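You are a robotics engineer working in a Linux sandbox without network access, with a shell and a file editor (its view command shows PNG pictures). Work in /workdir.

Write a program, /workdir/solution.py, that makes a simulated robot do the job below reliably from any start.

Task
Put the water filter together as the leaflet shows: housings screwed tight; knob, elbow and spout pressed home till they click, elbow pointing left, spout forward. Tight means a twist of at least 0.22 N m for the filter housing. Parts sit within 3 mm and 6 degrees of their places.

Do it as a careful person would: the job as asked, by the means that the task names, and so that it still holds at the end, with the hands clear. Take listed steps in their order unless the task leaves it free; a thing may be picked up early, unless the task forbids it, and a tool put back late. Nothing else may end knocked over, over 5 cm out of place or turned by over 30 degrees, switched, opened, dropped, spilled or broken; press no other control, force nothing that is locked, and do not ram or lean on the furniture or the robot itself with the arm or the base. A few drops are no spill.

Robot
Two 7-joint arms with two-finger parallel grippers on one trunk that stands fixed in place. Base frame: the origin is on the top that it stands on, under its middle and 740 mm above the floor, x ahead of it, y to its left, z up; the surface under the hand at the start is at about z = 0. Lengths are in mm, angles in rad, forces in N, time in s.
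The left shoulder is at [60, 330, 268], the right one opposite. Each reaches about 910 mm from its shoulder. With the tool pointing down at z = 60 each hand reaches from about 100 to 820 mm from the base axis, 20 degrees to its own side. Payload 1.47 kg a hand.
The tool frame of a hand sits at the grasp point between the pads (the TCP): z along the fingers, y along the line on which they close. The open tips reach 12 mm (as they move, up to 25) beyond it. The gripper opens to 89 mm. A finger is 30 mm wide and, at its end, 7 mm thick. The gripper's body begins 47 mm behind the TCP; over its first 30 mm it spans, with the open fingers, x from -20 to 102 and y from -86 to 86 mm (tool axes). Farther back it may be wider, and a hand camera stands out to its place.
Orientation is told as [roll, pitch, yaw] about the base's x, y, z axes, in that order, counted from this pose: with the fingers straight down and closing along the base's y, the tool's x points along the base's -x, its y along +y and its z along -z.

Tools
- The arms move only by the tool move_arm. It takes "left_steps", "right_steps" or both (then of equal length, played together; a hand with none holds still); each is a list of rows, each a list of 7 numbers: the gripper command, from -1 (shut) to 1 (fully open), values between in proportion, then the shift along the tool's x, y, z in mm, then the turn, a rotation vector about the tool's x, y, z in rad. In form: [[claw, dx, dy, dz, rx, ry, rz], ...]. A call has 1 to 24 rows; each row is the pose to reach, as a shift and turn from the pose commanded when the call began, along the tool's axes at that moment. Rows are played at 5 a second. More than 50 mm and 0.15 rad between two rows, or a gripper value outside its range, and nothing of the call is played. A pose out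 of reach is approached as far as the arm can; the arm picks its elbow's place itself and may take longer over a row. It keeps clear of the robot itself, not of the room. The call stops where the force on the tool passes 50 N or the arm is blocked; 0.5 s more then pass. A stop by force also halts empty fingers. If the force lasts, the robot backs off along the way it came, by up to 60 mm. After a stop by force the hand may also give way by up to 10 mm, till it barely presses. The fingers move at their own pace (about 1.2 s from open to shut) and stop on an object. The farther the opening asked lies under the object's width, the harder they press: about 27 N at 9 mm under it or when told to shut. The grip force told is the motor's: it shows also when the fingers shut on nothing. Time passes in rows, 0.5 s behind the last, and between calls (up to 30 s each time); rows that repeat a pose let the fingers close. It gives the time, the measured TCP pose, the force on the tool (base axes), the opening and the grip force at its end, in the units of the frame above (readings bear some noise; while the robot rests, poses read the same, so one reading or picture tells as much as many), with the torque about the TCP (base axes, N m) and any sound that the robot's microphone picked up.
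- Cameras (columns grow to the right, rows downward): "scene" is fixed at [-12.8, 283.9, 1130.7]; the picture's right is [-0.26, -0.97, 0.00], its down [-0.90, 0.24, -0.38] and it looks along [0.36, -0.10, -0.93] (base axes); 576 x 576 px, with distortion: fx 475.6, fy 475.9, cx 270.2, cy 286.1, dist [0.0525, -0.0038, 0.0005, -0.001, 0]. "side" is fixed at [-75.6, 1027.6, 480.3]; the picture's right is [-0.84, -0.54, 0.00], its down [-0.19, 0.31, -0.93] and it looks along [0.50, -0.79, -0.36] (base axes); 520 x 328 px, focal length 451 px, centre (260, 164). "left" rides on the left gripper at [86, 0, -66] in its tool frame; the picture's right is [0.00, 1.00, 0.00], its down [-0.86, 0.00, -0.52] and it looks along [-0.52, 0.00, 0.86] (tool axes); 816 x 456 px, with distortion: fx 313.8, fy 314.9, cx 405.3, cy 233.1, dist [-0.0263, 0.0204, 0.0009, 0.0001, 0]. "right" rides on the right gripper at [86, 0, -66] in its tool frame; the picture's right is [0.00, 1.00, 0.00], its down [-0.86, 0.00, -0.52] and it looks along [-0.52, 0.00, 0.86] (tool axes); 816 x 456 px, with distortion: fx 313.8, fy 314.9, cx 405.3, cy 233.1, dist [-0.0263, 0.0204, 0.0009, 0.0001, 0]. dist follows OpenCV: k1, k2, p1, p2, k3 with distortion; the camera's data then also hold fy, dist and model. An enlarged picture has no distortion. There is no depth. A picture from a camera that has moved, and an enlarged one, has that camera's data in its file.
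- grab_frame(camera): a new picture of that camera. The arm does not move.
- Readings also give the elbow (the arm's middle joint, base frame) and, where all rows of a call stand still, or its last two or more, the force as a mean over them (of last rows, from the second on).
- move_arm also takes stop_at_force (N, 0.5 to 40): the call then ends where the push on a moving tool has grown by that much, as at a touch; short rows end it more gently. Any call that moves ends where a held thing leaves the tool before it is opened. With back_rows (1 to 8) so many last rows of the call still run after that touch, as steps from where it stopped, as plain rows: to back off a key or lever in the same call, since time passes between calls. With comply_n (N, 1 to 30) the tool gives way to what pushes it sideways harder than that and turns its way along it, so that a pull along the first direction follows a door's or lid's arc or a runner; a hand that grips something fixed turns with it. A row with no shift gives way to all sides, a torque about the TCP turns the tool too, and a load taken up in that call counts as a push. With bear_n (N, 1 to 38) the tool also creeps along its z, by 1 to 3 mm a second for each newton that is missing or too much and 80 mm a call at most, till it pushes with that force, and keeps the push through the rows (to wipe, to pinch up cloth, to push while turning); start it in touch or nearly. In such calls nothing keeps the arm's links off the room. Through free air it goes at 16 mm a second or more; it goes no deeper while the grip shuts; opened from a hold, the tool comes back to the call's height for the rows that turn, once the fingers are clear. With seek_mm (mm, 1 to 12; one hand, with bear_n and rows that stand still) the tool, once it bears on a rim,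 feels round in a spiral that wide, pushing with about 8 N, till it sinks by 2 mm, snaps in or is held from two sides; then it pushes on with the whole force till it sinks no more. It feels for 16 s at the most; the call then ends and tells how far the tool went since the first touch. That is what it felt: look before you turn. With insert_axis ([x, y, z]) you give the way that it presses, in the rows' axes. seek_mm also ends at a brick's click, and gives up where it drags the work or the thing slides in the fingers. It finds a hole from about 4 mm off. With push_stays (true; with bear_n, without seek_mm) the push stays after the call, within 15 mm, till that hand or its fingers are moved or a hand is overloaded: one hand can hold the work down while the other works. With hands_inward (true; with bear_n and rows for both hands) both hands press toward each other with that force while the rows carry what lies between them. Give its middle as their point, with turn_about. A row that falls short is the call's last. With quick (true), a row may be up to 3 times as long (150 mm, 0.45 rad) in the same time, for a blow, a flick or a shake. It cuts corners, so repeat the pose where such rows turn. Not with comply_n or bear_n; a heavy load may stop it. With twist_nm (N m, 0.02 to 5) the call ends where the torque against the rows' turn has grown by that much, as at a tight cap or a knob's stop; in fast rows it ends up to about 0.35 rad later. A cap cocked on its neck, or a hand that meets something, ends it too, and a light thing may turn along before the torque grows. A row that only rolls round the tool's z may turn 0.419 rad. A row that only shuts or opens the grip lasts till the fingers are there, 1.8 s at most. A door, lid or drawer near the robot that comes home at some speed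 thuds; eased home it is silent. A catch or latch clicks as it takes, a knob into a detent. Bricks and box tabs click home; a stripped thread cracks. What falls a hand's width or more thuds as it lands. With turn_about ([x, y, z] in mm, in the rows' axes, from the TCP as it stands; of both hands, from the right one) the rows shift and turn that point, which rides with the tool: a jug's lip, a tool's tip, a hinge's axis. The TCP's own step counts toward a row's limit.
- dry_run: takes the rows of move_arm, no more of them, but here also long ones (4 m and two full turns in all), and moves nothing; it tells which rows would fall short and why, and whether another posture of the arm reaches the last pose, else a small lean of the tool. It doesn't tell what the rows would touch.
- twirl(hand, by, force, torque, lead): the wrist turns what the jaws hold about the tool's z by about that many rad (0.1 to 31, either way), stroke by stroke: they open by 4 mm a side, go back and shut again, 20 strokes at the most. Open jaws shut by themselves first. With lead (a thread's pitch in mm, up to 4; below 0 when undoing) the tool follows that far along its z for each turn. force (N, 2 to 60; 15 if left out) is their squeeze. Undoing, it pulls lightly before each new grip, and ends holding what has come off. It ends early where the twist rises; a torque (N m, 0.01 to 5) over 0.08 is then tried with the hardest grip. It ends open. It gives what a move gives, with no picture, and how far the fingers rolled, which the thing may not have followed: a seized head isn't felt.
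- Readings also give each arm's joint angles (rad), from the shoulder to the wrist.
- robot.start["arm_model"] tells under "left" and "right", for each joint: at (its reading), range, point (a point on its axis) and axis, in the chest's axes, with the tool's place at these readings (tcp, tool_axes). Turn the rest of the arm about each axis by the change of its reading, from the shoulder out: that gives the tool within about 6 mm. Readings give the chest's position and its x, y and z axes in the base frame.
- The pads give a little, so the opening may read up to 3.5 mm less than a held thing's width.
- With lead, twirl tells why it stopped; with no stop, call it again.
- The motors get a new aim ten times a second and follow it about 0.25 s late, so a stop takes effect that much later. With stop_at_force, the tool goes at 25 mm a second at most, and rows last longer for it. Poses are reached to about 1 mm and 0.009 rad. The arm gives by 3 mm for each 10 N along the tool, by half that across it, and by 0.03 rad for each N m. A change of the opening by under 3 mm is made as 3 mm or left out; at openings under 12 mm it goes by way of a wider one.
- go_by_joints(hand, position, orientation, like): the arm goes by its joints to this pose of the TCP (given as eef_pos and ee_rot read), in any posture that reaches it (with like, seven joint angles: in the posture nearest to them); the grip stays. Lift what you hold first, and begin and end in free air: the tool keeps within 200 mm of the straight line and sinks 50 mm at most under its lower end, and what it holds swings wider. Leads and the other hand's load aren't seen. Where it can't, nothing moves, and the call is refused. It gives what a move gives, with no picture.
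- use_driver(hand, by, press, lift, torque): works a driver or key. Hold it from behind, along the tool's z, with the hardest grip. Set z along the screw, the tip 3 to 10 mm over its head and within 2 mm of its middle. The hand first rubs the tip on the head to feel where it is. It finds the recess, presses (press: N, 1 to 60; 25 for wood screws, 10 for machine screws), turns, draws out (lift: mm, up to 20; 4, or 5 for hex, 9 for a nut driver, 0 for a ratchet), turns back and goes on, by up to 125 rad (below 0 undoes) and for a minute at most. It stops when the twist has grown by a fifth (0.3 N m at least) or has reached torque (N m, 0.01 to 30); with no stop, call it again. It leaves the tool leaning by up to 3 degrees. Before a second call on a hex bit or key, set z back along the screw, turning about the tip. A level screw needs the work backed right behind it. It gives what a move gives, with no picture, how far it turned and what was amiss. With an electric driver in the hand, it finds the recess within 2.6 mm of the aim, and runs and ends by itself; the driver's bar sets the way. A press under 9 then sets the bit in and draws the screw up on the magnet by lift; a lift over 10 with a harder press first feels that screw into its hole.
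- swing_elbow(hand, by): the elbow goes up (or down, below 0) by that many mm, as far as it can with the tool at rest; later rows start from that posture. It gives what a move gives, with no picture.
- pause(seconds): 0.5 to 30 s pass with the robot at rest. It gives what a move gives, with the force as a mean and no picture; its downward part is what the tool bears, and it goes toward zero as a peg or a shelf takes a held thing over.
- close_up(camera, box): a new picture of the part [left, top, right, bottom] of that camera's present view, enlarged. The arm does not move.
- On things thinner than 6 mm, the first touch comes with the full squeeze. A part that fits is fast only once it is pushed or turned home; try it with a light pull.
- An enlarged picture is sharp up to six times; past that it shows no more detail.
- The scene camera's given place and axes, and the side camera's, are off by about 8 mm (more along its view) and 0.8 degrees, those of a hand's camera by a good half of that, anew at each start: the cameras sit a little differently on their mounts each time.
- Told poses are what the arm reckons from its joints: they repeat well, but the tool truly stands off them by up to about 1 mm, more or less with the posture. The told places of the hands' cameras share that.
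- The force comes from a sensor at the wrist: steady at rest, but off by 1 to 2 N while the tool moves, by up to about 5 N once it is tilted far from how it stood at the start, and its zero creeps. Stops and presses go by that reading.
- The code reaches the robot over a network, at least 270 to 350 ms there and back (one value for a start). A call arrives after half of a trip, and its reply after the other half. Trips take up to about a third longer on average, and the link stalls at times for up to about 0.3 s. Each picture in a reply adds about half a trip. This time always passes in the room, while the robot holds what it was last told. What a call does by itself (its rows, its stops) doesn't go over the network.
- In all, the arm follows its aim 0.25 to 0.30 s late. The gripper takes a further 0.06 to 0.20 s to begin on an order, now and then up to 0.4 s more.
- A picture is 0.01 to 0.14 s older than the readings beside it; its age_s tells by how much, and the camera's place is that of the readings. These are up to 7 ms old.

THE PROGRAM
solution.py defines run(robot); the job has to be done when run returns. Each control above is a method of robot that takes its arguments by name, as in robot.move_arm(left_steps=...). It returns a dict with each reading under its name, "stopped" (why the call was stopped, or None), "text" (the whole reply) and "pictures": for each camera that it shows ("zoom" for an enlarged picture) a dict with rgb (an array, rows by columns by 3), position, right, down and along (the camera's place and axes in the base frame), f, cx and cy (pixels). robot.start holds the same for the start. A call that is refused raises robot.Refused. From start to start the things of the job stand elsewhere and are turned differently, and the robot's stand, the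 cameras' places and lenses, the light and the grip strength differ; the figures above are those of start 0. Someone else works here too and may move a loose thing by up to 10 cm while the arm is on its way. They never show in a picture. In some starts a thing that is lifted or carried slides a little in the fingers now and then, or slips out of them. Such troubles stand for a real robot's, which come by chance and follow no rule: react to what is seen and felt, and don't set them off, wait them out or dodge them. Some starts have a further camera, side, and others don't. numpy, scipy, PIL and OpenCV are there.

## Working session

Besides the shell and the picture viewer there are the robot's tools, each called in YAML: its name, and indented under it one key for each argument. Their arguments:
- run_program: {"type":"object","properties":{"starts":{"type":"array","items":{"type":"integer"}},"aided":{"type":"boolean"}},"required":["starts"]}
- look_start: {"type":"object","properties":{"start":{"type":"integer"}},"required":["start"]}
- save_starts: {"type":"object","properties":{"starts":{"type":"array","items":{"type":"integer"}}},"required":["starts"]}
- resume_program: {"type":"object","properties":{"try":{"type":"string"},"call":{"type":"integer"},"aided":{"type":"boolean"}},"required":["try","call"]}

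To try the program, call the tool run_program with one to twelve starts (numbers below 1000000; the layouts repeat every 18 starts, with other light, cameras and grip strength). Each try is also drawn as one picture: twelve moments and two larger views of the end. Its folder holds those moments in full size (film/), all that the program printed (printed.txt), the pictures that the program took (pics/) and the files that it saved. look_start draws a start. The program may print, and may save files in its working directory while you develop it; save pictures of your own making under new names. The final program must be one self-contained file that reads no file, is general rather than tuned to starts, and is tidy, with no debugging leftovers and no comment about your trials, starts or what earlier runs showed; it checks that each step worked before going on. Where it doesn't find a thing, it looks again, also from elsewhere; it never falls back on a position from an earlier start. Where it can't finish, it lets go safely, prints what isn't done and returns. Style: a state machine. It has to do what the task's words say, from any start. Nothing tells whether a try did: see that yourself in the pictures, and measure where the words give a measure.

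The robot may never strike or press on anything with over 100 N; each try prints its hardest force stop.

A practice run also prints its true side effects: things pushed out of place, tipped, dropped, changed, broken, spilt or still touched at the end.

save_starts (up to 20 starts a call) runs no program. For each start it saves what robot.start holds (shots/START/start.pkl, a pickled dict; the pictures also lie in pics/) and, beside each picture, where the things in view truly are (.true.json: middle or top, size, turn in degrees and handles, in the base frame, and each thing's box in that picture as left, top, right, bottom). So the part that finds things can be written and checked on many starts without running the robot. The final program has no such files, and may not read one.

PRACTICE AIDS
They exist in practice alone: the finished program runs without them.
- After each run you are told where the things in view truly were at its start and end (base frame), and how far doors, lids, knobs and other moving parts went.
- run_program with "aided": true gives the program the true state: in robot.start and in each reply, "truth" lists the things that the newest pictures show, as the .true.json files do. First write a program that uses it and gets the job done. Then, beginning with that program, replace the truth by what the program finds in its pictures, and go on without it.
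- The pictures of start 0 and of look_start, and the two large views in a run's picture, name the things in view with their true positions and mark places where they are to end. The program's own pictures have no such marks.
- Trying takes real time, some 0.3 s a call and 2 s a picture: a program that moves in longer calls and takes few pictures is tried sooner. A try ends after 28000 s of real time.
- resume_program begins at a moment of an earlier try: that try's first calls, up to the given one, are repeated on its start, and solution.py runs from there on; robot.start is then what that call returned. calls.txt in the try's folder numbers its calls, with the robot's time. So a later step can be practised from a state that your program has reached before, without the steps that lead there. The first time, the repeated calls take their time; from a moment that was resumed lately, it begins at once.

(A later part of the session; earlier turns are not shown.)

run_program:
  starts: [360,361,362,363,364,365,366,367,370,371,373,374]

```text
start 360: the program ran to its end; ended at 1288 s after 723 calls; force stops 0; side effects: none; picture: runs/034_start360/film.png
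truly, at the start (base frame, mm): water filter base middle [492.0, 80.0, 31.0], turned 93.0 degrees; rubber seal middle [234.0, 473.0, 15.0], turned 0.0 degrees; sediment cartridge middle [434.0, 364.0, 47.0], turned 0.0 degrees; rubber seal middle [334.0, 473.0, 15.0], turned 0.0 degrees; carbon cartridge middle [269.0, 348.0, 47.0], turned -118.0 degrees; rubber seal middle [434.0, 474.0, 15.0], turned 0.0 degrees; mineral cartridge middle [334.0, 364.0, 47.0], turned 0.0 degrees; filter housing middle [265.0, -288.0, 32.0], turned -20.0 degrees; filter housing middle [354.0, -187.0, 57.0], turned -1.0 degrees; filter housing middle [454.0, -189.0, 57.0], turned -1.0 degrees; filter spout middle [451.0, -315.0, 88.0], turned -2.0 degrees; inlet elbow middle [351.0, -290.0, 28.0], turned 89.0 degrees; flow knob middle [89.0, -187.0, 9.0], turned 145.0 degrees; cartridge tray middle [334.0, 419.0, 6.0], turned -90.0 degrees; water filter leaflet middle [630.0, 507.0, 133.0], turned -88.0 degrees; housing tray middle [353.0, -242.0, 10.0], turned -91.0 degrees
truly, at the end (base frame, mm): water filter base middle [491.0, 80.0, 31.0], turned 93.0 degrees; rubber seal middle [473.0, 165.0, 34.0], turned 75.0 degrees; sediment cartridge middle [480.0, -6.0, 89.0], turned -12.0 degrees; rubber seal middle [480.0, -6.0, 35.0], turned 151.0 degrees; carbon cartridge middle [477.0, 79.0, 89.0], turned -71.0 degrees; rubber seal middle [477.0, 79.0, 34.0], turned -76.0 degrees; mineral cartridge middle [473.0, 164.0, 89.0], turned 139.0 degrees; filter housing middle [473.0, 164.0, 89.0], turned 138.0 degrees; filter housing middle [477.0, 79.0, 89.0], turned -159.0 degrees; filter housing middle [481.0, -6.0, 89.0], turned 173.0 degrees; filter spout middle [498.0, 227.0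, 117.0], turned 92.0 degrees; inlet elbow middle [484.0, -76.0, 56.0], turned 92.0 degrees; flow knob middle [536.0, 124.0, 45.0], turned -167.0 degrees; checked napkin middle [130.0, -569.0, 17.0], its own corners [[77.0, -566.0, 25.0], [139.0, -657.0, 3.0], [106.0, -611.0, 32.0], [70.0, -458.0, 3.0]], 19% lying open

start 361: the program ran to its end; ended at 1350 s after 752 calls; force stops 0; side effects: none; picture: runs/034_start361/film.png
truly, at the start (base frame, mm): water filter base middle [375.0, -284.0, 31.0], turned 24.0 degrees; rubber seal middle [140.0, 114.0, 15.0], turned -3.0 degrees; sediment cartridge middle [333.0, -8.0, 47.0], turned -3.0 degrees; rubber seal middle [240.0, 108.0, 15.0], turned -3.0 degrees; carbon cartridge middle [152.0, 46.0, 47.0], turned -108.0 degrees; rubber seal middle [340.0, 102.0, 15.0], turned -3.0 degrees; mineral cartridge middle [233.0, -2.0, 47.0], turned -3.0 degrees; filter housing middle [33.0, -543.0, 28.0], turned -103.0 degrees; filter housing middle [258.0, -577.0, 57.0], turned -6.0 degrees; filter housing middle [357.0, -587.0, 57.0], turned -6.0 degrees; filter spout middle [344.0, -712.0, 88.0], turned -6.0 degrees; inlet elbow middle [247.0, -679.0, 28.0], turned 84.0 degrees; flow knob middle [109.0, -617.0, 13.0], turned 92.0 degrees; water filter leaflet middle [530.0, 97.0, 133.0], turned -87.0 degrees; cartridge tray middle [237.0, 53.0, 6.0], turned -93.0 degrees; checked napkin middle [30.0, -919.0, 17.0], its own corners [[-23.0, -916.0, 25.0], [39.0, -1007.0, 3.0], [6.0, -961.0, 32.0], [-30.0, -808.0, 3.0]], 19% lying open
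truly, at the end (base frame, mm): water filter base middle [374.0, -283.0, 31.0], turned 24.0 degrees; rubber seal middle [446.0, -236.0, 34.0], turned -43.0 degrees; sediment cartridge middle [291.0, -306.0, 89.0], turned 126.0 degrees; rubber seal middle [369.0, -270.0, 34.0], turned 79.0 degrees; carbon cartridge middle [369.0, -271.0, 89.0], turned -130.0 degrees; rubber seal middle [292.0, -305.0, 35.0], turned 160.0 degrees; mineral cartridge middle [446.0, -236.0, 89.0], turned 66.0 degrees; filter housing middle [446.0, -236.0, 89.0], turned 74.0 degrees; filter housing middle [369.0, -271.0, 89.0], turned 99.0 degrees; filter housing middle [291.0, -305.0, 89.0], turned 25.0 degrees; filter spout middle [514.0, -237.0, 117.0], turned 23.0 degrees; inlet elbow middle [226.0, -333.0, 56.0], turned 24.0 degrees; flow knob middle [432.0, -309.0, 45.0], turned 71.0 degrees; housing tray middle [252.0, -631.0, 10.0], turned -96.0 degrees; checked napkin middle [30.0, -919.0, 17.0], its own corners [[-23.0, -916.0, 25.0], [39.0, -1007.0, 3.0], [6.0, -961.0, 32.0], [-30.0, -808.0, 3.0]], 19% lying open

start 362: the program ran to its end; ended at 1321 s after 706 calls; force stops 0; side effects: none; picture: runs/034_start362/film.png
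truly, at the start (base frame, mm): water filter base middle [455.0, -240.0, 31.0], turned -174.0 degrees; rubber seal middle [248.0, 102.0, 15.0], turned -2.0 degrees; sediment cartridge middle [445.0, -13.0, 47.0], turned -2.0 degrees; rubber seal middle [348.0, 99.0, 15.0], turned -2.0 degrees; carbon cartridge middle [216.0, -7.0, 47.0], turned -132.0 degrees; rubber seal middle [448.0, 96.0, 15.0], turned -2.0 degrees; mineral cartridge middle [345.0, -10.0, 47.0], turned -2.0 degrees; filter housing middle [103.0, -624.0, 28.0], turned 84.0 degrees; filter housing middle [358.0, -479.0, 57.0], turned 5.0 degrees; filter housing middle [458.0, -469.0, 57.0], turned 5.0 degrees; filter spout middle [469.0, -595.0, 88.0], turned 5.0 degrees; inlet elbow middle [368.0, -582.0, 28.0], turned 95.0 degrees; flow knob middle [239.0, -546.0, 13.0], turned 94.0 degrees; checked napkin middle [130.0, -919.0, 17.0], its own corners [[77.0, -916.0, 25.0], [139.0, -1007.0, 3.0], [106.0, -961.0, 32.0], [70.0, -808.0, 3.0]], 19% lying open; cartridge tray middle [347.0, 45.0, 6.0], turned -92.0 degrees; housing tray middle [363.0, -534.0, 10.0], turned -85.0 degrees
truly, at the end (base frame, mm): water filter base middle [455.0, -241.0, 31.0], turned -174.0 degrees; rubber seal middle [372.0, -265.0, 34.0], turned 27.0 degrees; sediment cartridge middle [541.0, -245.0, 89.0], turned -175.0 degrees; rubber seal middle [456.0, -255.0, 35.0], turned -64.0 degrees; carbon cartridge middle [457.0, -254.0, 89.0], turned 158.0 degrees; rubber seal middle [541.0, -245.0, 35.0], turned 175.0 degrees; mineral cartridge middle [373.0, -264.0, 89.0], turned -159.0 degrees; filter housing middle [372.0, -264.0, 89.0], turned 116.0 degrees; filter housing middle [457.0, -255.0, 89.0], turned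 93.0 degrees; filter housing middle [541.0, -245.0, 89.0], turned -177.0 degrees; filter spout middle [308.0, -244.0, 117.0], turned -175.0 degrees; inlet elbow middle [611.0, -237.0, 56.0], turned -174.0 degrees; flow knob middle [407.0, -199.0, 45.0], turned -102.0 degrees; checked napkin middle [130.0, -919.0, 17.0], its own corners [[77.0, -916.0, 25.0], [139.0, -1007.0, 3.0], [106.0, -961.0, 32.0], [70.0, -808.0, 3.0]], 19% lying open

start 363: the program ran to its end; ended at 1480 s after 791 calls; force stops 0; side effects: none; picture: runs/034_start363/film.png
truly, at the start (base frame, mm): water filter base middle [523.0, -37.0, 31.0], turned 32.0 degrees; rubber seal middle [255.0, 360.0, 15.0], turned -4.0 degrees; sediment cartridge middle [447.0, 238.0, 47.0], turned -4.0 degrees; rubber seal middle [355.0, 354.0, 15.0], turned -4.0 degrees; carbon cartridge middle [170.0, 119.0, 43.0], turned -38.0 degrees; rubber seal middle [454.0, 347.0, 15.0], turned -4.0 degrees; mineral cartridge middle [347.0, 244.0, 47.0], turned -4.0 degrees; filter housing middle [245.0, -346.0, 32.0], turned -79.0 degrees; filter housing middle [331.0, -323.0, 57.0], turned 20.0 degrees; filter housing middle [425.0, -289.0, 57.0], turned 20.0 degrees; filter spout middle [468.0, -407.0, 88.0], turned 20.0 degrees; inlet elbow middle [366.0, -420.0, 28.0], turned 110.0 degrees; flow knob middle [276.0, -417.0, 13.0], turned 126.0 degrees; cartridge tray middle [351.0, 299.0, 6.0], turned -94.0 degrees; water filter leaflet middle [637.0, 345.0, 133.0], turned -90.0 degrees; housing tray middle [350.0, -375.0, 10.0], turned -70.0 degrees
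truly, at the end (base frame, mm): water filter base middle [497.0, -38.0, 31.0], turned 34.0 degrees; rubber seal middle [559.0, 22.0, 35.0], turned 34.0 degrees; sediment cartridge middle [418.0, -73.0, 89.0], turned -165.0 degrees; rubber seal middle [418.0, -72.0, 34.0], turned 150.0 degrees; carbon cartridge middle [489.0, -26.0, 89.0], turned 66.0 degrees; rubber seal middle [489.0, -26.0, 34.0], turned -123.0 degrees; mineral cartridge middle [560.0, 21.0, 89.0], turned 45.0 degrees; filter housing middle [560.0, 21.0, 89.0], turned 136.0 degrees; filter housing middle [489.0, -26.0, 89.0], turned -63.0 degrees; filter housing middle [418.0, -73.0, 89.0], turned -49.0 degrees; filter spout middle [627.0, 32.0, 117.0], turned 34.0 degrees; inlet elbow middle [360.0, -112.0, 56.0], turned 35.0 degrees; flow knob middle [558.0, -53.0, 45.0], turned -116.0 degrees; checked napkin middle [130.0, -719.0, 17.0], its own corners [[77.0, -716.0, 25.0], [139.0, -807.0, 3.0], [106.0, -761.0, 32.0], [70.0, -608.0, 3.0]], 19% lying open
hous#381 approach: the housing is not where it was

start 364: the program ran to its end; ended at 1341 s after 757 calls; force stops 0; side effects: none; picture: runs/034_start364/film.png
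truly, at the start (base frame, mm): water filter base middle [431.0, -62.0, 31.0], turned -127.0 degrees; rubber seal middle [239.0, 312.0, 15.0], turned 10.0 degrees; sediment cartridge middle [455.0, 241.0, 47.0], turned 10.0 degrees; rubber seal middle [337.0, 331.0, 15.0], turned 10.0 degrees; carbon cartridge middle [269.0, 229.0, 47.0], turned -8.0 degrees; rubber seal middle [435.0, 349.0, 15.0], turned 10.0 degrees; mineral cartridge middle [357.0, 223.0, 47.0], turned 10.0 degrees; filter housing middle [232.0, -373.0, 32.0], turned -133.0 degrees; filter housing middle [340.0, -325.0, 57.0], turned 0.0 degrees; filter housing middle [440.0, -325.0, 57.0], turned 0.0 degrees; filter spout middle [440.0, -451.0, 88.0], turned 0.0 degrees; inlet elbow middle [340.0, -428.0, 28.0], turned 90.0 degrees; flow knob middle [213.0, -432.0, 13.0], turned -166.0 degrees; cartridge tray middle [347.0, 277.0, 6.0], turned -80.0 degrees; water filter leaflet middle [640.0, 345.0, 133.0], turned -90.0 degrees; housing tray middle [340.0, -380.0, 10.0], turned -90.0 degrees
truly, at the end (base frame, mm): water filter base middle [431.0, -62.0, 31.0], turned -127.0 degrees; rubber seal middle [390.0, -138.0, 34.0], turned -166.0 degrees; sediment cartridge middle [493.0, -3.0, 89.0], turned 110.0 degrees; rubber seal middle [442.0, -70.0, 34.0], turned 84.0 degrees; carbon cartridge middle [442.0, -70.0, 89.0], turned -92.0 degrees; rubber seal middle [493.0, -2.0, 35.0], turned -11.0 degrees; mineral cartridge middle [391.0, -139.0, 89.0], turned -101.0 degrees; filter housing middle [391.0, -139.0, 89.0], turned -145.0 degrees; filter housing middle [442.0, -71.0, 89.0], turned 161.0 degrees; filter housing middle [493.0, -3.0, 89.0], turned -150.0 degrees; filter spout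 middle [331.0, -171.0, 117.0], turned -128.0 degrees; inlet elbow middle [536.0, 53.0, 56.0], turned -127.0 degrees; flow knob middle [368.0, -68.0, 45.0], turned 79.0 degrees; checked napkin middle [130.0, -719.0, 17.0], its own corners [[77.0, -716.0, 25.0], [139.0, -807.0, 3.0], [106.0, -761.0, 32.0], [70.0, -608.0, 3.0]], 19% lying open

start 365: the program ran to its end; ended at 2456 s after 1226 calls; force stops 0; side effects: none; picture: runs/034_start365/film.png
truly, at the start (base frame, mm): water filter base middle [486.0, -234.0, 31.0], turned -24.0 degrees; rubber seal middle [262.0, 97.0, 15.0], turned -3.0 degrees; sediment cartridge middle [457.0, -23.0, 47.0], turned -3.0 degrees; rubber seal middle [362.0, 92.0, 15.0], turned -3.0 degrees; carbon cartridge middle [300.0, -7.0, 47.0], turned -92.0 degrees; rubber seal middle [462.0, 87.0, 15.0], turned -3.0 degrees; mineral cartridge middle [357.0, -18.0, 47.0], turned -3.0 degrees; filter housing middle [95.0, -482.0, 28.0], turned -112.0 degrees; filter housing middle [340.0, -525.0, 57.0], turned 0.0 degrees; filter housing middle [440.0, -525.0, 57.0], turned 0.0 degrees; filter spout middle [440.0, -651.0, 88.0], turned 0.0 degrees; inlet elbow middle [340.0, -628.0, 28.0], turned 90.0 degrees; flow knob middle [242.0, -539.0, 13.0], turned -141.0 degrees; cartridge tray middle [359.0, 37.0, 6.0], turned -93.0 degrees; checked napkin middle [130.0, -919.0, 17.0], its own corners [[77.0, -916.0, 25.0], [139.0, -1007.0, 3.0], [106.0, -961.0, 32.0], [70.0, -808.0, 3.0]], 19% lying open; water filter leaflet middle [640.0, 145.0, 133.0], turned -90.0 degrees
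truly, at the end (base frame, mm): water filter base middle [486.0, -234.0, 31.0], turned -24.0 degrees; rubber seal middle [492.0, -220.0, 35.0], turned 98.0 degrees; sediment cartridge middle [414.0, -187.0, 89.0], turned -27.0 degrees; rubber seal middle [569.0, -256.0, 35.0], turned -28.0 degrees; carbon cartridge middle [491.0, -222.0, 89.0], turned 106.0 degrees; rubber seal middle [414.0, -187.0, 34.0], turned 98.0 degrees; mineral cartridge middle [567.0, -251.0, 91.0], turned 48.0 degrees; filter housing middle [563.0, -247.0, 96.0], turned -66.0 degrees; filter housing middle [491.0, -221.0, 89.0], turned -50.0 degrees; filter housing middle [414.0, -187.0, 89.0], turned 161.0 degrees; filter spout middle [440.0, -651.0, 88.0], turned 0.0 degrees; inlet elbow middle [340.0, -629.0, 28.0], turned 90.0 degrees; flow knob middle [506.0, -294.0, 45.0], turned -150.0 degrees; checked napkin middle [130.0, -919.0, 17.0], its own corners [[77.0, -916.0, 25.0], [139.0, -1007.0, 3.0], [106.0, -961.0, 32.0], [70.0, -808.0, 3.0]], 19% lying open
hous#537 approach: the housing is not where it was
hous#559 approach: the housing is not where it was
hous#581 approach: the housing is not where it was
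hous#603 approach: the housing is not where it was
hous#625 approach: the housing is not where it was
hous#708 nudge: no housing is to be seen
hous#782 nudge: no housing is to be seen
hous#856 nudge: no housing is to be seen
hous#930 nudge: no housing is to be seen
hous#1004 nudge: no housing is to be seen
hous#1078 nudge: no housing is to be seen
hous#1152 nudge: no housing is to be seen
hous#1226 WATCHDOG

start 366: the program ran to its end; ended at 1446 s after 812 calls; force stops 0; side effects: none; picture: runs/034_start366/film.png
truly, at the start (base frame, mm): water filter base middle [553.0, -279.0, 31.0], turned -173.0 degrees; rubber seal middle [255.0, 109.0, 15.0], turned -3.0 degrees; sediment cartridge middle [448.0, -13.0, 47.0], turned -3.0 degrees; rubber seal middle [355.0, 103.0, 15.0], turned -3.0 degrees; carbon cartridge middle [221.0, 19.0, 47.0], turned 93.0 degrees; rubber seal middle [454.0, 97.0, 15.0], turned -3.0 degrees; mineral cartridge middle [348.0, -7.0, 47.0], turned -3.0 degrees; filter housing middle [112.0, -550.0, 28.0], turned -110.0 degrees; filter housing middle [359.0, -493.0, 57.0], turned -3.0 degrees; filter housing middle [459.0, -498.0, 57.0], turned -3.0 degrees; filter spout middle [452.0, -624.0, 88.0], turned -3.0 degrees; inlet elbow middle [354.0, -597.0, 28.0], turned 87.0 degrees; flow knob middle [295.0, -555.0, 13.0], turned 47.0 degrees; cartridge tray middle [351.0, 48.0, 6.0], turned -93.0 degrees; water filter leaflet middle [638.0, 137.0, 133.0], turned -92.0 degrees; checked napkin middle [130.0, -919.0, 17.0], its own corners [[77.0, -916.0, 25.0], [139.0, -1007.0, 3.0], [106.0, -961.0, 32.0], [70.0, -808.0, 3.0]], 19% lying open
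truly, at the end (base frame, mm): water filter base middle [519.0, -280.0, 31.0], turned -173.0 degrees; rubber seal middle [436.0, -303.0, 34.0], turned -153.0 degrees; sediment cartridge middle [605.0, -284.0, 89.0], turned 93.0 degrees; rubber seal middle [520.0, -293.0, 34.0], turned -67.0 degrees; carbon cartridge middle [521.0, -294.0, 89.0], turned 145.0 degrees; rubber seal middle [604.0, -284.0, 35.0], turned -51.0 degrees; mineral cartridge middle [436.0, -303.0, 89.0], turned 78.0 degrees; filter housing middle [436.0, -304.0, 89.0], turned -138.0 degrees; filter housing middle [520.0, -294.0, 89.0], turned 160.0 degrees; filter housing middle [605.0, -284.0, 89.0], turned -20.0 degrees; filter spout middle [371.0, -283.0, 117.0], turned -174.0 degrees; inlet elbow middle [675.0, -276.0, 56.0], turned -176.0 degrees; flow knob middle [471.0, -238.0, 45.0], turned -91.0 degrees; checked napkin middle [130.0, -919.0, 17.0], its own corners [[77.0, -916.0, 25.0], [139.0, -1007.0, 3.0], [106.0, -961.0, 32.0], [70.0, -808.0, 3.0]], 19% lying open
knob#93 drag: the base is not where it was
knob#117 inspect: the knob is not where it was
knob#175 approach: the knob is not where it was

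start 367: the program ran to its end; ended at 1416 s after 758 calls; force stops 0; side effects: none; picture: runs/034_start367/film.png
truly, at the start (base frame, mm): water filter base middle [538.0, 7.0, 31.0], turned 22.0 degrees; rubber seal middle [268.0, 423.0, 15.0], turned 0.0 degrees; sediment cartridge middle [468.0, 314.0, 47.0], turned 0.0 degrees; rubber seal middle [368.0, 423.0, 15.0], turned 0.0 degrees; carbon cartridge middle [296.0, 341.0, 47.0], turned -34.0 degrees; rubber seal middle [468.0, 424.0, 15.0], turned 0.0 degrees; mineral cartridge middle [368.0, 314.0, 47.0], turned 0.0 degrees; filter housing middle [271.0, -342.0, 32.0], turned -9.0 degrees; filter housing middle [358.0, -242.0, 57.0], turned 3.0 degrees; filter housing middle [458.0, -237.0, 57.0], turned 3.0 degrees; filter spout middle [464.0, -363.0, 88.0], turned 3.0 degrees; inlet elbow middle [363.0, -346.0, 28.0], turned 93.0 degrees; flow knob middle [66.0, -214.0, 9.0], turned 145.0 degrees; housing tray middle [361.0, -297.0, 10.0], turned -87.0 degrees; cartridge tray middle [368.0, 369.0, 6.0], turned -90.0 degrees; water filter leaflet middle [642.0, 421.0, 133.0], turned -90.0 degrees
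truly, at the end (base frame, mm): water filter base middle [537.0, 7.0, 31.0], turned 22.0 degrees; rubber seal middle [611.0, 50.0, 35.0], turned -173.0 degrees; sediment cartridge middle [452.0, -12.0, 89.0], turned -68.0 degrees; rubber seal middle [532.0, 19.0, 34.0], turned -14.0 degrees; carbon cartridge middle [532.0, 19.0, 89.0], turned -118.0 degrees; rubber seal middle [453.0, -11.0, 34.0], turned -147.0 degrees; mineral cartridge middle [611.0, 51.0, 89.0], turned 111.0 degrees; filter housing middle [611.0, 51.0, 89.0], turned 147.0 degrees; filter housing middle [532.0, 20.0, 89.0], turned -106.0 degrees; filter housing middle [453.0, -12.0, 89.0], turned 179.0 degrees; filter spout middle [678.0, 48.0, 117.0], turned 20.0 degrees; inlet elbow middle [387.0, -38.0, 56.0], turned 23.0 degrees; flow knob middle [594.0, -21.0, 45.0], turned -3.0 degrees; checked napkin middle [130.0, -619.0, 17.0], its own corners [[77.0, -616.0, 25.0], [139.0, -707.0, 3.0], [106.0, -661.0, 32.0], [70.0, -508.0, 3.0]], 19% lying open
seal#181 carry: stopped (left hand): the held thing left the tool; the commanded pose is now the me

start 370: the program ran to its end; ended at 2428 s after 1192 calls; force stops 0; side effects: none; picture: runs/034_start370/film.png
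truly, at the start (base frame, mm): water filter base middle [338.0, -270.0, 31.0], turned 38.0 degrees; rubber seal middle [163.0, 107.0, 15.0], turned -5.0 degrees; sediment cartridge middle [352.0, -20.0, 47.0], turned -5.0 degrees; rubber seal middle [262.0, 98.0, 15.0], turned -5.0 degrees; carbon cartridge middle [174.0, 24.0, 47.0], turned 14.0 degrees; rubber seal middle [362.0, 89.0, 15.0], turned -5.0 degrees; mineral cartridge middle [252.0, -11.0, 47.0], turned -5.0 degrees; filter housing middle [165.0, -510.0, 32.0], turned -107.0 degrees; filter housing middle [254.0, -527.0, 57.0], turned -4.0 degrees; filter housing middle [354.0, -533.0, 57.0], turned -4.0 degrees; filter spout middle [345.0, -659.0, 88.0], turned -4.0 degrees; inlet elbow middle [247.0, -630.0, 28.0], turned 86.0 degrees; flow knob middle [50.0, -615.0, 9.0], turned 60.0 degrees; water filter leaflet middle [543.0, 159.0, 133.0], turned -90.0 degrees; cartridge tray middle [257.0, 44.0, 6.0], turned -95.0 degrees; checked napkin middle [30.0, -919.0, 17.0], its own corners [[-23.0, -916.0, 25.0], [39.0, -1007.0, 3.0], [6.0, -961.0, 32.0], [-30.0, -808.0, 3.0]], 19% lying open
truly, at the end (base frame, mm): water filter base middle [336.0, -271.0, 31.0], turned 38.0 degrees; rubber seal middle [394.0, -208.0, 35.0], turned -6.0 degrees; sediment cartridge middle [261.0, -312.0, 89.0], turned -163.0 degrees; rubber seal middle [328.0, -260.0, 35.0], turned -28.0 degrees; carbon cartridge middle [327.0, -260.0, 89.0], turned -7.0 degrees; rubber seal middle [261.0, -312.0, 35.0], turned 175.0 degrees; mineral cartridge middle [392.0, -211.0, 91.0], turned 77.0 degrees; filter housing middle [388.0, -215.0, 96.0], turned 102.0 degrees; filter housing middle [327.0, -260.0, 89.0], turned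 56.0 degrees; filter housing middle [261.0, -313.0, 89.0], turned -4.0 degrees; filter spout middle [345.0, -659.0, 88.0], turned -4.0 degrees; inlet elbow middle [247.0, -630.0, 28.0], turned 86.0 degrees; flow knob middle [398.0, -282.0, 45.0], turned 9.0 degrees; housing tray middle [250.0, -582.0, 10.0], turned -94.0 degrees; checked napkin middle [30.0, -919.0, 17.0], its own corners [[-23.0, -916.0, 25.0], [39.0, -1007.0, 3.0], [6.0, -961.0, 32.0], [-30.0, -808.0, 3.0]], 19% lying open
hous#556 approach: the housing is not where it was
hous#578 approach: the housing is not where it was
hous#605 approach: the housing is not where it was
hous#637 approach: the housing is not where it was
hous#664 approach: the housing is not where it was
hous#733 approach: the housing is not where it was
hous#822 nudge: no housing is to be seen
hous#896 nudge: no housing is to be seen
hous#970 nudge: no housing is to be seen
hous#1044 nudge: no housing is to be seen
hous#1118 nudge: no housing is to be seen
hous#1192 WATCHDOG

start 371: the program ran to its end; ended at 1942 s after 921 calls; force stops 0; side effects: none; picture: runs/034_start371/film.png
truly, at the start (base frame, mm): water filter base middle [438.0, -257.0, 31.0], turned -24.0 degrees; rubber seal middle [155.0, 99.0, 15.0], turned 1.0 degrees; sediment cartridge middle [356.0, -9.0, 47.0], turned 1.0 degrees; rubber seal middle [255.0, 100.0, 15.0], turned 1.0 degrees; carbon cartridge middle [129.0, 32.0, 47.0], turned -106.0 degrees; rubber seal middle [355.0, 101.0, 15.0], turned 1.0 degrees; mineral cartridge middle [256.0, -10.0, 47.0], turned 1.0 degrees; filter housing middle [170.0, -582.0, 32.0], turned -28.0 degrees; filter housing middle [237.0, -508.0, 57.0], turned 8.0 degrees; filter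 housing middle [336.0, -494.0, 57.0], turned 8.0 degrees; filter spout middle [354.0, -619.0, 88.0], turned 8.0 degrees; inlet elbow middle [252.0, -611.0, 28.0], turned 98.0 degrees; flow knob middle [198.0, -619.0, 13.0], turned -74.0 degrees; water filter leaflet middle [540.0, 145.0, 133.0], turned -90.0 degrees; checked napkin middle [30.0, -919.0, 17.0], its own corners [[-23.0, -916.0, 25.0], [39.0, -1007.0, 3.0], [6.0, -961.0, 32.0], [-30.0, -808.0, 3.0]], 19% lying open; cartridge tray middle [256.0, 45.0, 6.0], turned -89.0 degrees
truly, at the end (base frame, mm): water filter base middle [438.0, -257.0, 31.0], turned -24.0 degrees; rubber seal middle [444.0, -245.0, 35.0], turned 19.0 degrees; sediment cartridge middle [357.0, -86.0, 28.0], turned 0.0 degrees; rubber seal middle [310.0, -26.0, 7.0], turned 160.0 degrees; carbon cartridge middle [129.0, 32.0, 47.0], turned -106.0 degrees; rubber seal middle [365.0, -209.0, 35.0], turned -35.0 degrees; mineral cartridge middle [256.0, -10.0, 47.0], turned 1.0 degrees; filter housing middle [170.0, -582.0, 32.0], turned -28.0 degrees; filter housing middle [237.0, -508.0, 57.0], turned 8.0 degrees; filter housing middle [336.0, -494.0, 57.0], turned 8.0 degrees; filter spout middle [354.0, -619.0, 88.0], turned 8.0 degrees; inlet elbow middle [252.0, -611.0, 28.0], turned 98.0 degrees; flow knob middle [458.0, -317.0, 45.0], turned -109.0 degrees; housing tray middle [245.0, -563.0, 10.0], turned -82.0 degrees; checked napkin middle [30.0, -919.0, 17.0], its own corners [[-23.0, -916.0, 25.0], [39.0, -1007.0, 3.0], [6.0, -961.0, 32.0], [-30.0, -808.0, 3.0]], 19% lying open
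seal#134 carry: stopped (right hand): the held thing left the tool; the commanded pose is now the m
seal#221 nudge: there is no room to take the seal
seal#262 nudge: there is no room to take the seal
seal#302 nudge: there is no room to take the seal
seal#342 nudge: there is no room to take the seal
seal#402 nudge: there is no room to take the seal
seal#477 nudge: no seal is to be seen
seal#551 nudge: no seal is to be seen
seal#625 nudge: no seal is to be seen
seal#699 nudge: no seal is to be seen
seal#773 nudge: no seal is to be seen
seal#847 nudge: no seal is to be seen
seal#921 nudge: no seal is to be seen
seal#921 Not done: seal, sediment cartridge, carbon cartridge, mineral cartridge, housing, housing, housing,

start 373: the program ran to its end; ended at 1292 s after 740 calls; force stops 0; side effects: none; picture: runs/034_start373/film.png
truly, at the start (base frame, mm): water filter base middle [528.0, -262.0, 31.0], turned -164.0 degrees; rubber seal middle [259.0, 113.0, 15.0], turned -6.0 degrees; sediment cartridge middle [447.0, -16.0, 47.0], turned -6.0 degrees; rubber seal middle [359.0, 103.0, 15.0], turned -6.0 degrees; carbon cartridge middle [163.0, -25.0, 43.0], turned -6.0 degrees; rubber seal middle [458.0, 93.0, 15.0], turned -6.0 degrees; mineral cartridge middle [348.0, -6.0, 47.0], turned -6.0 degrees; filter housing middle [97.0, -551.0, 28.0], turned -89.0 degrees; filter housing middle [357.0, -498.0, 57.0], turned 3.0 degrees; filter housing middle [457.0, -492.0, 57.0], turned 3.0 degrees; filter spout middle [463.0, -618.0, 88.0], turned 3.0 degrees; inlet elbow middle [363.0, -601.0, 28.0], turned 93.0 degrees; flow knob middle [237.0, -595.0, 13.0], turned 70.0 degrees; cartridge tray middle [353.0, 48.0, 6.0], turned -96.0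 degrees; water filter leaflet middle [640.0, 145.0, 133.0], turned -90.0 degrees; checked napkin middle [130.0, -919.0, 17.0], its own corners [[77.0, -916.0, 25.0], [139.0, -1007.0, 3.0], [106.0, -961.0, 32.0], [70.0, -808.0, 3.0]], 19% lying open
truly, at the end (base frame, mm): water filter base middle [511.0, -262.0, 31.0], turned -165.0 degrees; rubber seal middle [434.0, -297.0, 35.0], turned 61.0 degrees; sediment cartridge middle [597.0, -253.0, 89.0], turned 174.0 degrees; rubber seal middle [515.0, -275.0, 34.0], turned -13.0 degrees; carbon cartridge middle [515.0, -275.0, 89.0], turned 99.0 degrees; rubber seal middle [597.0, -253.0, 34.0], turned -57.0 degrees; mineral cartridge middle [433.0, -297.0, 89.0], turned -140.0 degrees; filter housing middle [433.0, -297.0, 89.0], turned -144.0 degrees; filter housing middle [515.0, -275.0, 89.0], turned 84.0 degrees; filter housing middle [597.0, -253.0, 89.0], turned -173.0 degrees; filter spout middle [366.0, -286.0, 117.0], turned -165.0 degrees; inlet elbow middle [665.0, -234.0, 56.0], turned -164.0 degrees; flow knob middle [458.0, -227.0, 45.0], turned -18.0 degrees; checked napkin middle [130.0, -919.0, 17.0], its own corners [[77.0, -916.0, 25.0], [139.0, -1007.0, 3.0], [106.0, -961.0, 32.0], [70.0, -808.0, 3.0]], 19% lying open
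hous#520 approach: the housing is not where it was

start 374: the program ran to its end; ended at 1497 s after 780 calls; force stops 0; side effects: none; picture: runs/034_start374/film.png
truly, at the start (base frame, mm): water filter base middle [528.0, 23.0, 31.0], turned -157.0 degrees; rubber seal middle [241.0, 401.0, 15.0], turned -5.0 degrees; sediment cartridge middle [431.0, 275.0, 47.0], turned -5.0 degrees; rubber seal middle [340.0, 393.0, 15.0], turned -5.0 degrees; carbon cartridge middle [234.0, 321.0, 47.0], turned -28.0 degrees; rubber seal middle [440.0, 385.0, 15.0], turned -5.0 degrees; mineral cartridge middle [332.0, 283.0, 47.0], turned -5.0 degrees; filter housing middle [220.0, -189.0, 57.0], turned -141.0 degrees; filter housing middle [346.0, -230.0, 57.0], turned -6.0 degrees; filter housing middle [445.0, -240.0, 57.0], turned -6.0 degrees; filter spout middle [432.0, -365.0, 88.0], turned -6.0 degrees; inlet elbow middle [335.0, -333.0, 28.0], turned 84.0 degrees; flow knob middle [196.0, -285.0, 13.0], turned -79.0 degrees; housing tray middle [340.0, -285.0, 10.0], turned -96.0 degrees; cartridge tray middle [336.0, 338.0, 6.0], turned -95.0 degrees; water filter leaflet middle [636.0, 464.0, 133.0], turned -89.0 degrees
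truly, at the end (base frame, mm): water filter base middle [502.0, 26.0, 31.0], turned -158.0 degrees; rubber seal middle [429.0, -19.0, 35.0], turned 141.0 degrees; sediment cartridge middle [585.0, 45.0, 89.0], turned -28.0 degrees; rubber seal middle [507.0, 14.0, 35.0], turned -142.0 degrees; carbon cartridge middle [506.0, 13.0, 89.0], turned -170.0 degrees; rubber seal middle [585.0, 45.0, 35.0], turned 37.0 degrees; mineral cartridge middle [428.0, -20.0, 89.0], turned 91.0 degrees; filter housing middle [428.0, -19.0, 89.0], turned -8.0 degrees; filter housing middle [507.0, 13.0, 89.0], turned -97.0 degrees; filter housing middle [585.0, 45.0, 89.0], turned -82.0 degrees; filter spout middle [361.0, -17.0, 117.0], turned -159.0 degrees; inlet elbow middle [651.0, 72.0, 56.0], turned -155.0 degrees; flow knob middle [444.0, 53.0, 45.0], turned 170.0 degrees; checked napkin middle [130.0, -619.0, 17.0], its own corners [[77.0, -616.0, 25.0], [139.0, -707.0, 3.0], [106.0, -661.0, 32.0], [70.0, -508.0, 3.0]], 19% lying open
```

```bash
cd /workdir/dev; awk '/^\[4[6-9][0-9] |^\[5[0-6][0-9] /{p=1} /^\[56[0-9] /{exit} p' ../runs/034_start365/log.txt | grep -v "twist_nm" | cut -c1-175 | tail -52
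```

```text
[495 t859 cpu87] RELEASE right housing
[498 t863 cpu87] VERIFY right housing
     fit 75 find_again m0.58 n217 moved [-0.3  0.1  0.3] [ 0.1  0.  -0. ] -> [ 485.2 -234.3    0.3] [  0.    0.1 -23.9]
     fit 76 on_verify m0.66 n98 moved [-0.2  0.  -0.8] [ 0.  -0.4 -0. ] -> [ 490.7 -221.6   88.6] [  -0.1    0.4 -173.9]
[502 t866 cpu87] INSPECT right housing
[502 t866 cpu87] CHOOSE right housing
     chose right housing [ 114.2 -433.1   27.7] [  0.  -89.8  68.2] grip cost 8.0 rise 67.0
[502 t866 cpu88] APPROACH right housing
     fit 77 find_again m0.57 n86 moved [ 1.   1.6 -0.1] [ 0.2 -0.1 -0.3] -> [  95.8 -480.2   27.8] [-177.8  -90.  -114.3]
     fit 78 find_again m0.58 n56 moved [-0.3 -0.   0.1] [ 0.4 -0.2  0.2] -> [  95.5 -480.2   28. ] [ 180.   -89.6 -111.8]
     fit 79 find_again m0.57 n56 moved [0.7 1.9 0.1] [-0.  0.  0.] -> [  96.2 -478.4   28.1] [ 0.  89.6 68.2]
[510 t877 cpu88] GRIP right housing
     #512 move_arm {'stop_at_force': 6} at [  86.  -505.3   35. ] op 69.7 F[-0.7  0.2  0.4] T[-0.06, -0.07, -0.04]  
[515 t888 cpu88] CARRY right housing
     to base [ 568.7 -255.9   36.7] [ -0.    0.1 -68.9]
[517 t893 cpu89] ALIGN right housing
     fit 80 find_again m0.56 n141 moved [-1.6  0.6 -0.1] [ 0.1  0.  -0.3] -> [ 483.7 -233.7   -0.1] [  0.1   0.  -24.2]
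     fit 81 fit_held m0.48 n34 moved [-0.4  0.8  0.4] [-0.4 -0.3  0. ] -> [ 568.7 -254.8  259.8] [  0.1  -0.5 -68.8]
     #522 move_arm {'stop_at_force': 6} at [ 570.  -263.3  222.1] op 55.9 F[-1.   0.1 -0.6] T[-0.06, -0.14, -0.08]  
     fit 82 find_again m0.63 n161 moved [ 0.1  0.  -0.3] [0.  0.  0.3] -> [ 483.7 -233.7   -0.3] [ -0.    0.  -23.9]
     fit 83 fit_held m0.54 n36 moved [-0.   0.1  0. ] [ 0.1  0.  -0. ] -> [ 567.1 -256.   216.2] [ -0.2   0.1 -69.2]
     #527 move_arm {'stop_at_force': 6} at [ 569.7 -262.5  213.6] op 55.9 F[-0.7  0.2 -0.4] T[-0.1, -0.11, -0.05]  
[527 t904 cpu89] SCREW right housing
     #528 move_arm {'stop_at_force': 5} at [ 569.9 -262.4  134.8] op 55.9 F[-0.8  0.3 -0.6] T[-0.1, -0.11, -0.06]  
     #529 move_arm {'stop_at_force': 5} at [ 570.  -262.1  124.4] op 55.9 F[-1.5  0.5  3. ] T[-0.16, -0.04, -0.05]  
     #530 move_arm {'stop_at_force': 4} at [ 570.  -262.1  124.4] op 55.9 F[-0.8  0.1  1.1] T[-0.13, -0.04, -0.02] stopped in row 3 (right hand): the force on the tool changed
[532 t916 cpu89] CHOOSE right housing
     chose right housing [ 567.1 -254.3   46.2] [  -0.    -0.  -173.9] grip cost 0.0 rise 42.0
[532 t916 cpu90] APPROACH right housing
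     fit 84 find_again m0.19 n35 moved [ 4.1  3.3 -0.2] [-0.3  0.1 -0. ] -> [ 571.2 -251.    98.6] [   0.3   -0.1 -173.9]
approach: the housing is not where it was
[537 t924 cpu90] RECOVER right housing
[537 t924 cpu90] SURVEY right housing
     survey 2 3 views
     found base [ 484.7 -234.7   -0.5] [ -0.    0.  -23.8] True 
     found housing [ 566.6 -253.2   41.4] [ -3.4  -6.2 -23.6] False 
     found spout [ 438.1 -623.5   17.7] [ -0.2   0.2 -89.6] True 
[546 t941 cpu103] MAKE_ROOM right housing
[546 t941 cpu103] INSPECT right housing
     closely 85 housing True [ 566.6 -253.2   41.4] [ -3.4  -6.2 -23.6] -> [ 566.5 -253.7   43.3] [-6.1 -4.2  0.2] 
[555 t967 cpu106] CHOOSE right housing
     chose right housing [ 566.5 -253.7   43.3] [  -0.    -0.  -173.8] grip cost 0.0 rise 42.0
[555 t967 cpu106] APPROACH right housing
     fit 86 find_again m0.17 n26 moved [-5.   9.1  0.4] [-0.3 -0.   0. ] -> [ 561.6 -244.6   96.2] [   0.3   -0.  -173.8]
approach: the housing is not where it was
[559 t977 cpu107] RECOVER right housing
[559 t977 cpu107] SURVEY right housing
     survey 3 3 views
     found base [ 484.9 -234.6   -0.3] [ -0.   -0.  -23.9] True 
     found housing [ 566.6 -253.8   42. ] [ -3.9  -6.1 -23.7] False 
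     found spout [ 437.2 -622.4   17.2] [ -0.4   0.7 -89.6] True 
```

```bash
cd /workdir/dev; awk '/^\[5[2-9][0-9] /{p=1} /^\[57[0-9] /{exit} p' ../runs/034_start370/log.txt | grep -v "twist_nm" | cut -c1-175 | head -42
```

```text
[522 t956 cpu91] INSPECT right housing
[522 t956 cpu91] CHOOSE right housing
     chose right housing [ 114.3 -493.8   32.5] [180.  -89.7 -17.3] grip cost 8.0 rise 67.0
[522 t956 cpu93] APPROACH right housing
     fit 81 find_again m0.60 n90 moved [-0.6  0.3  0.4] [ 0.1  0.4 -0.1] -> [ 163.8 -509.1   32.7] [-180.   -89.3  -17.5]
     fit 82 find_again m0.55 n62 moved [-0.  -0.3 -0.1] [0.1 0.3 0.1] -> [ 163.8 -509.5   32.5] [-179.9  -89.   -17.4]
[529 t966 cpu93] GRIP right housing
     #531 move_arm {'stop_at_force': 6} at [ 189.  -517.4   39.6] op 70.4 F[ 0.5  0.7 -1.5] T[-0.06, 0.2, 0.09]  
[534 t977 cpu93] CARRY right housing
     to base [ 394.1 -207.3   37.4] [-0.  -0.1 68.2]
[537 t984 cpu94] ALIGN right housing
     fit 83 find_again m0.63 n149 moved [-1.1 -1.7 -0. ] [-0.1 -0.   0.3] -> [ 335.  -272.6   -0. ] [-0.1  0.  38.5]
     fit 84 fit_held m0.47 n38 moved [ 0.1 -0.1  0.4] [0.  0.1 0. ] -> [ 394.6 -207.6  260.7] [ 0.3 -0.2 68.2]
     #542 move_arm {'stop_at_force': 6} at [ 395.1 -201.7  221.9] op 56.0 F[-0.3  0.2 -2.1] T[-0.14, 0.01, 0.04]  
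     fit 85 find_again m0.69 n169 moved [0.2 0.1 0.1] [-0.2 -0.1 -0.1] -> [ 335.2 -272.5    0.1] [-0.2  0.  38.4]
     fit 86 fit_held m0.47 n38 moved [ 0. -0. -0.] [-0.  0. -0.] -> [ 392.7 -208.4  215.6] [-0.4  0.2 68.7]
     #547 move_arm {'stop_at_force': 6} at [ 395.3 -202.   214.7] op 56.0 F[-0.5  0.1 -2.5] T[-0.16, 0.0, 0.05]  
[547 t996 cpu94] SCREW right housing
     #548 move_arm {'stop_at_force': 5} at [ 395.1 -202.2  135.7] op 56.0 F[-0.5 -0.1 -2.3] T[-0.14, 0.0, 0.04]  
     #549 move_arm {'stop_at_force': 5} at [ 395.2 -202.2  124.8] op 56.0 F[-0.3 -0.8  0.5] T[-0.16, -0.04, 0.04]  
     #550 move_arm {'stop_at_force': 4} at [ 395.2 -202.1  124.8] op 56.0 F[-0.2 -0.6 -0.6] T[-0.15, -0.04, 0.04] stopped in row 3 (right hand): the force on the tool changed 
[552 t1008 cpu94] CHOOSE right housing
     chose right housing [ 392.5 -209.    46.5] [   0.2   -0.1 -111.6] grip cost 0.0 rise 42.0
[552 t1008 cpu95] APPROACH right housing
     fit 87 find_again m0.12 n25 moved [-2.  -3.2  0. ] [ 0.5  0.2 -0. ] -> [ 390.4 -212.    99. ] [  -0.2    0.2 -111.6]
approach: the housing is not where it was
[556 t1017 cpu95] RECOVER right housing
[556 t1017 cpu95] SURVEY right housing
     survey 2 3 views
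     found base [ 335.6 -271.6   -0.4] [-0.2 -0.  38.3] True 
     found housing [ 387.5 -212.1   41.9] [ 3.8 -1.3 -0.5] False 
[565 t1031 cpu98] MAKE_ROOM right housing
[565 t1031 cpu98] INSPECT right housing
     closely 88 housing True [ 387.5 -212.1   41.9] [ 3.8 -1.3 -0.5] -> [ 391.7 -209.9   43.7] [ 5.3 -3.9 -0.2] 
```

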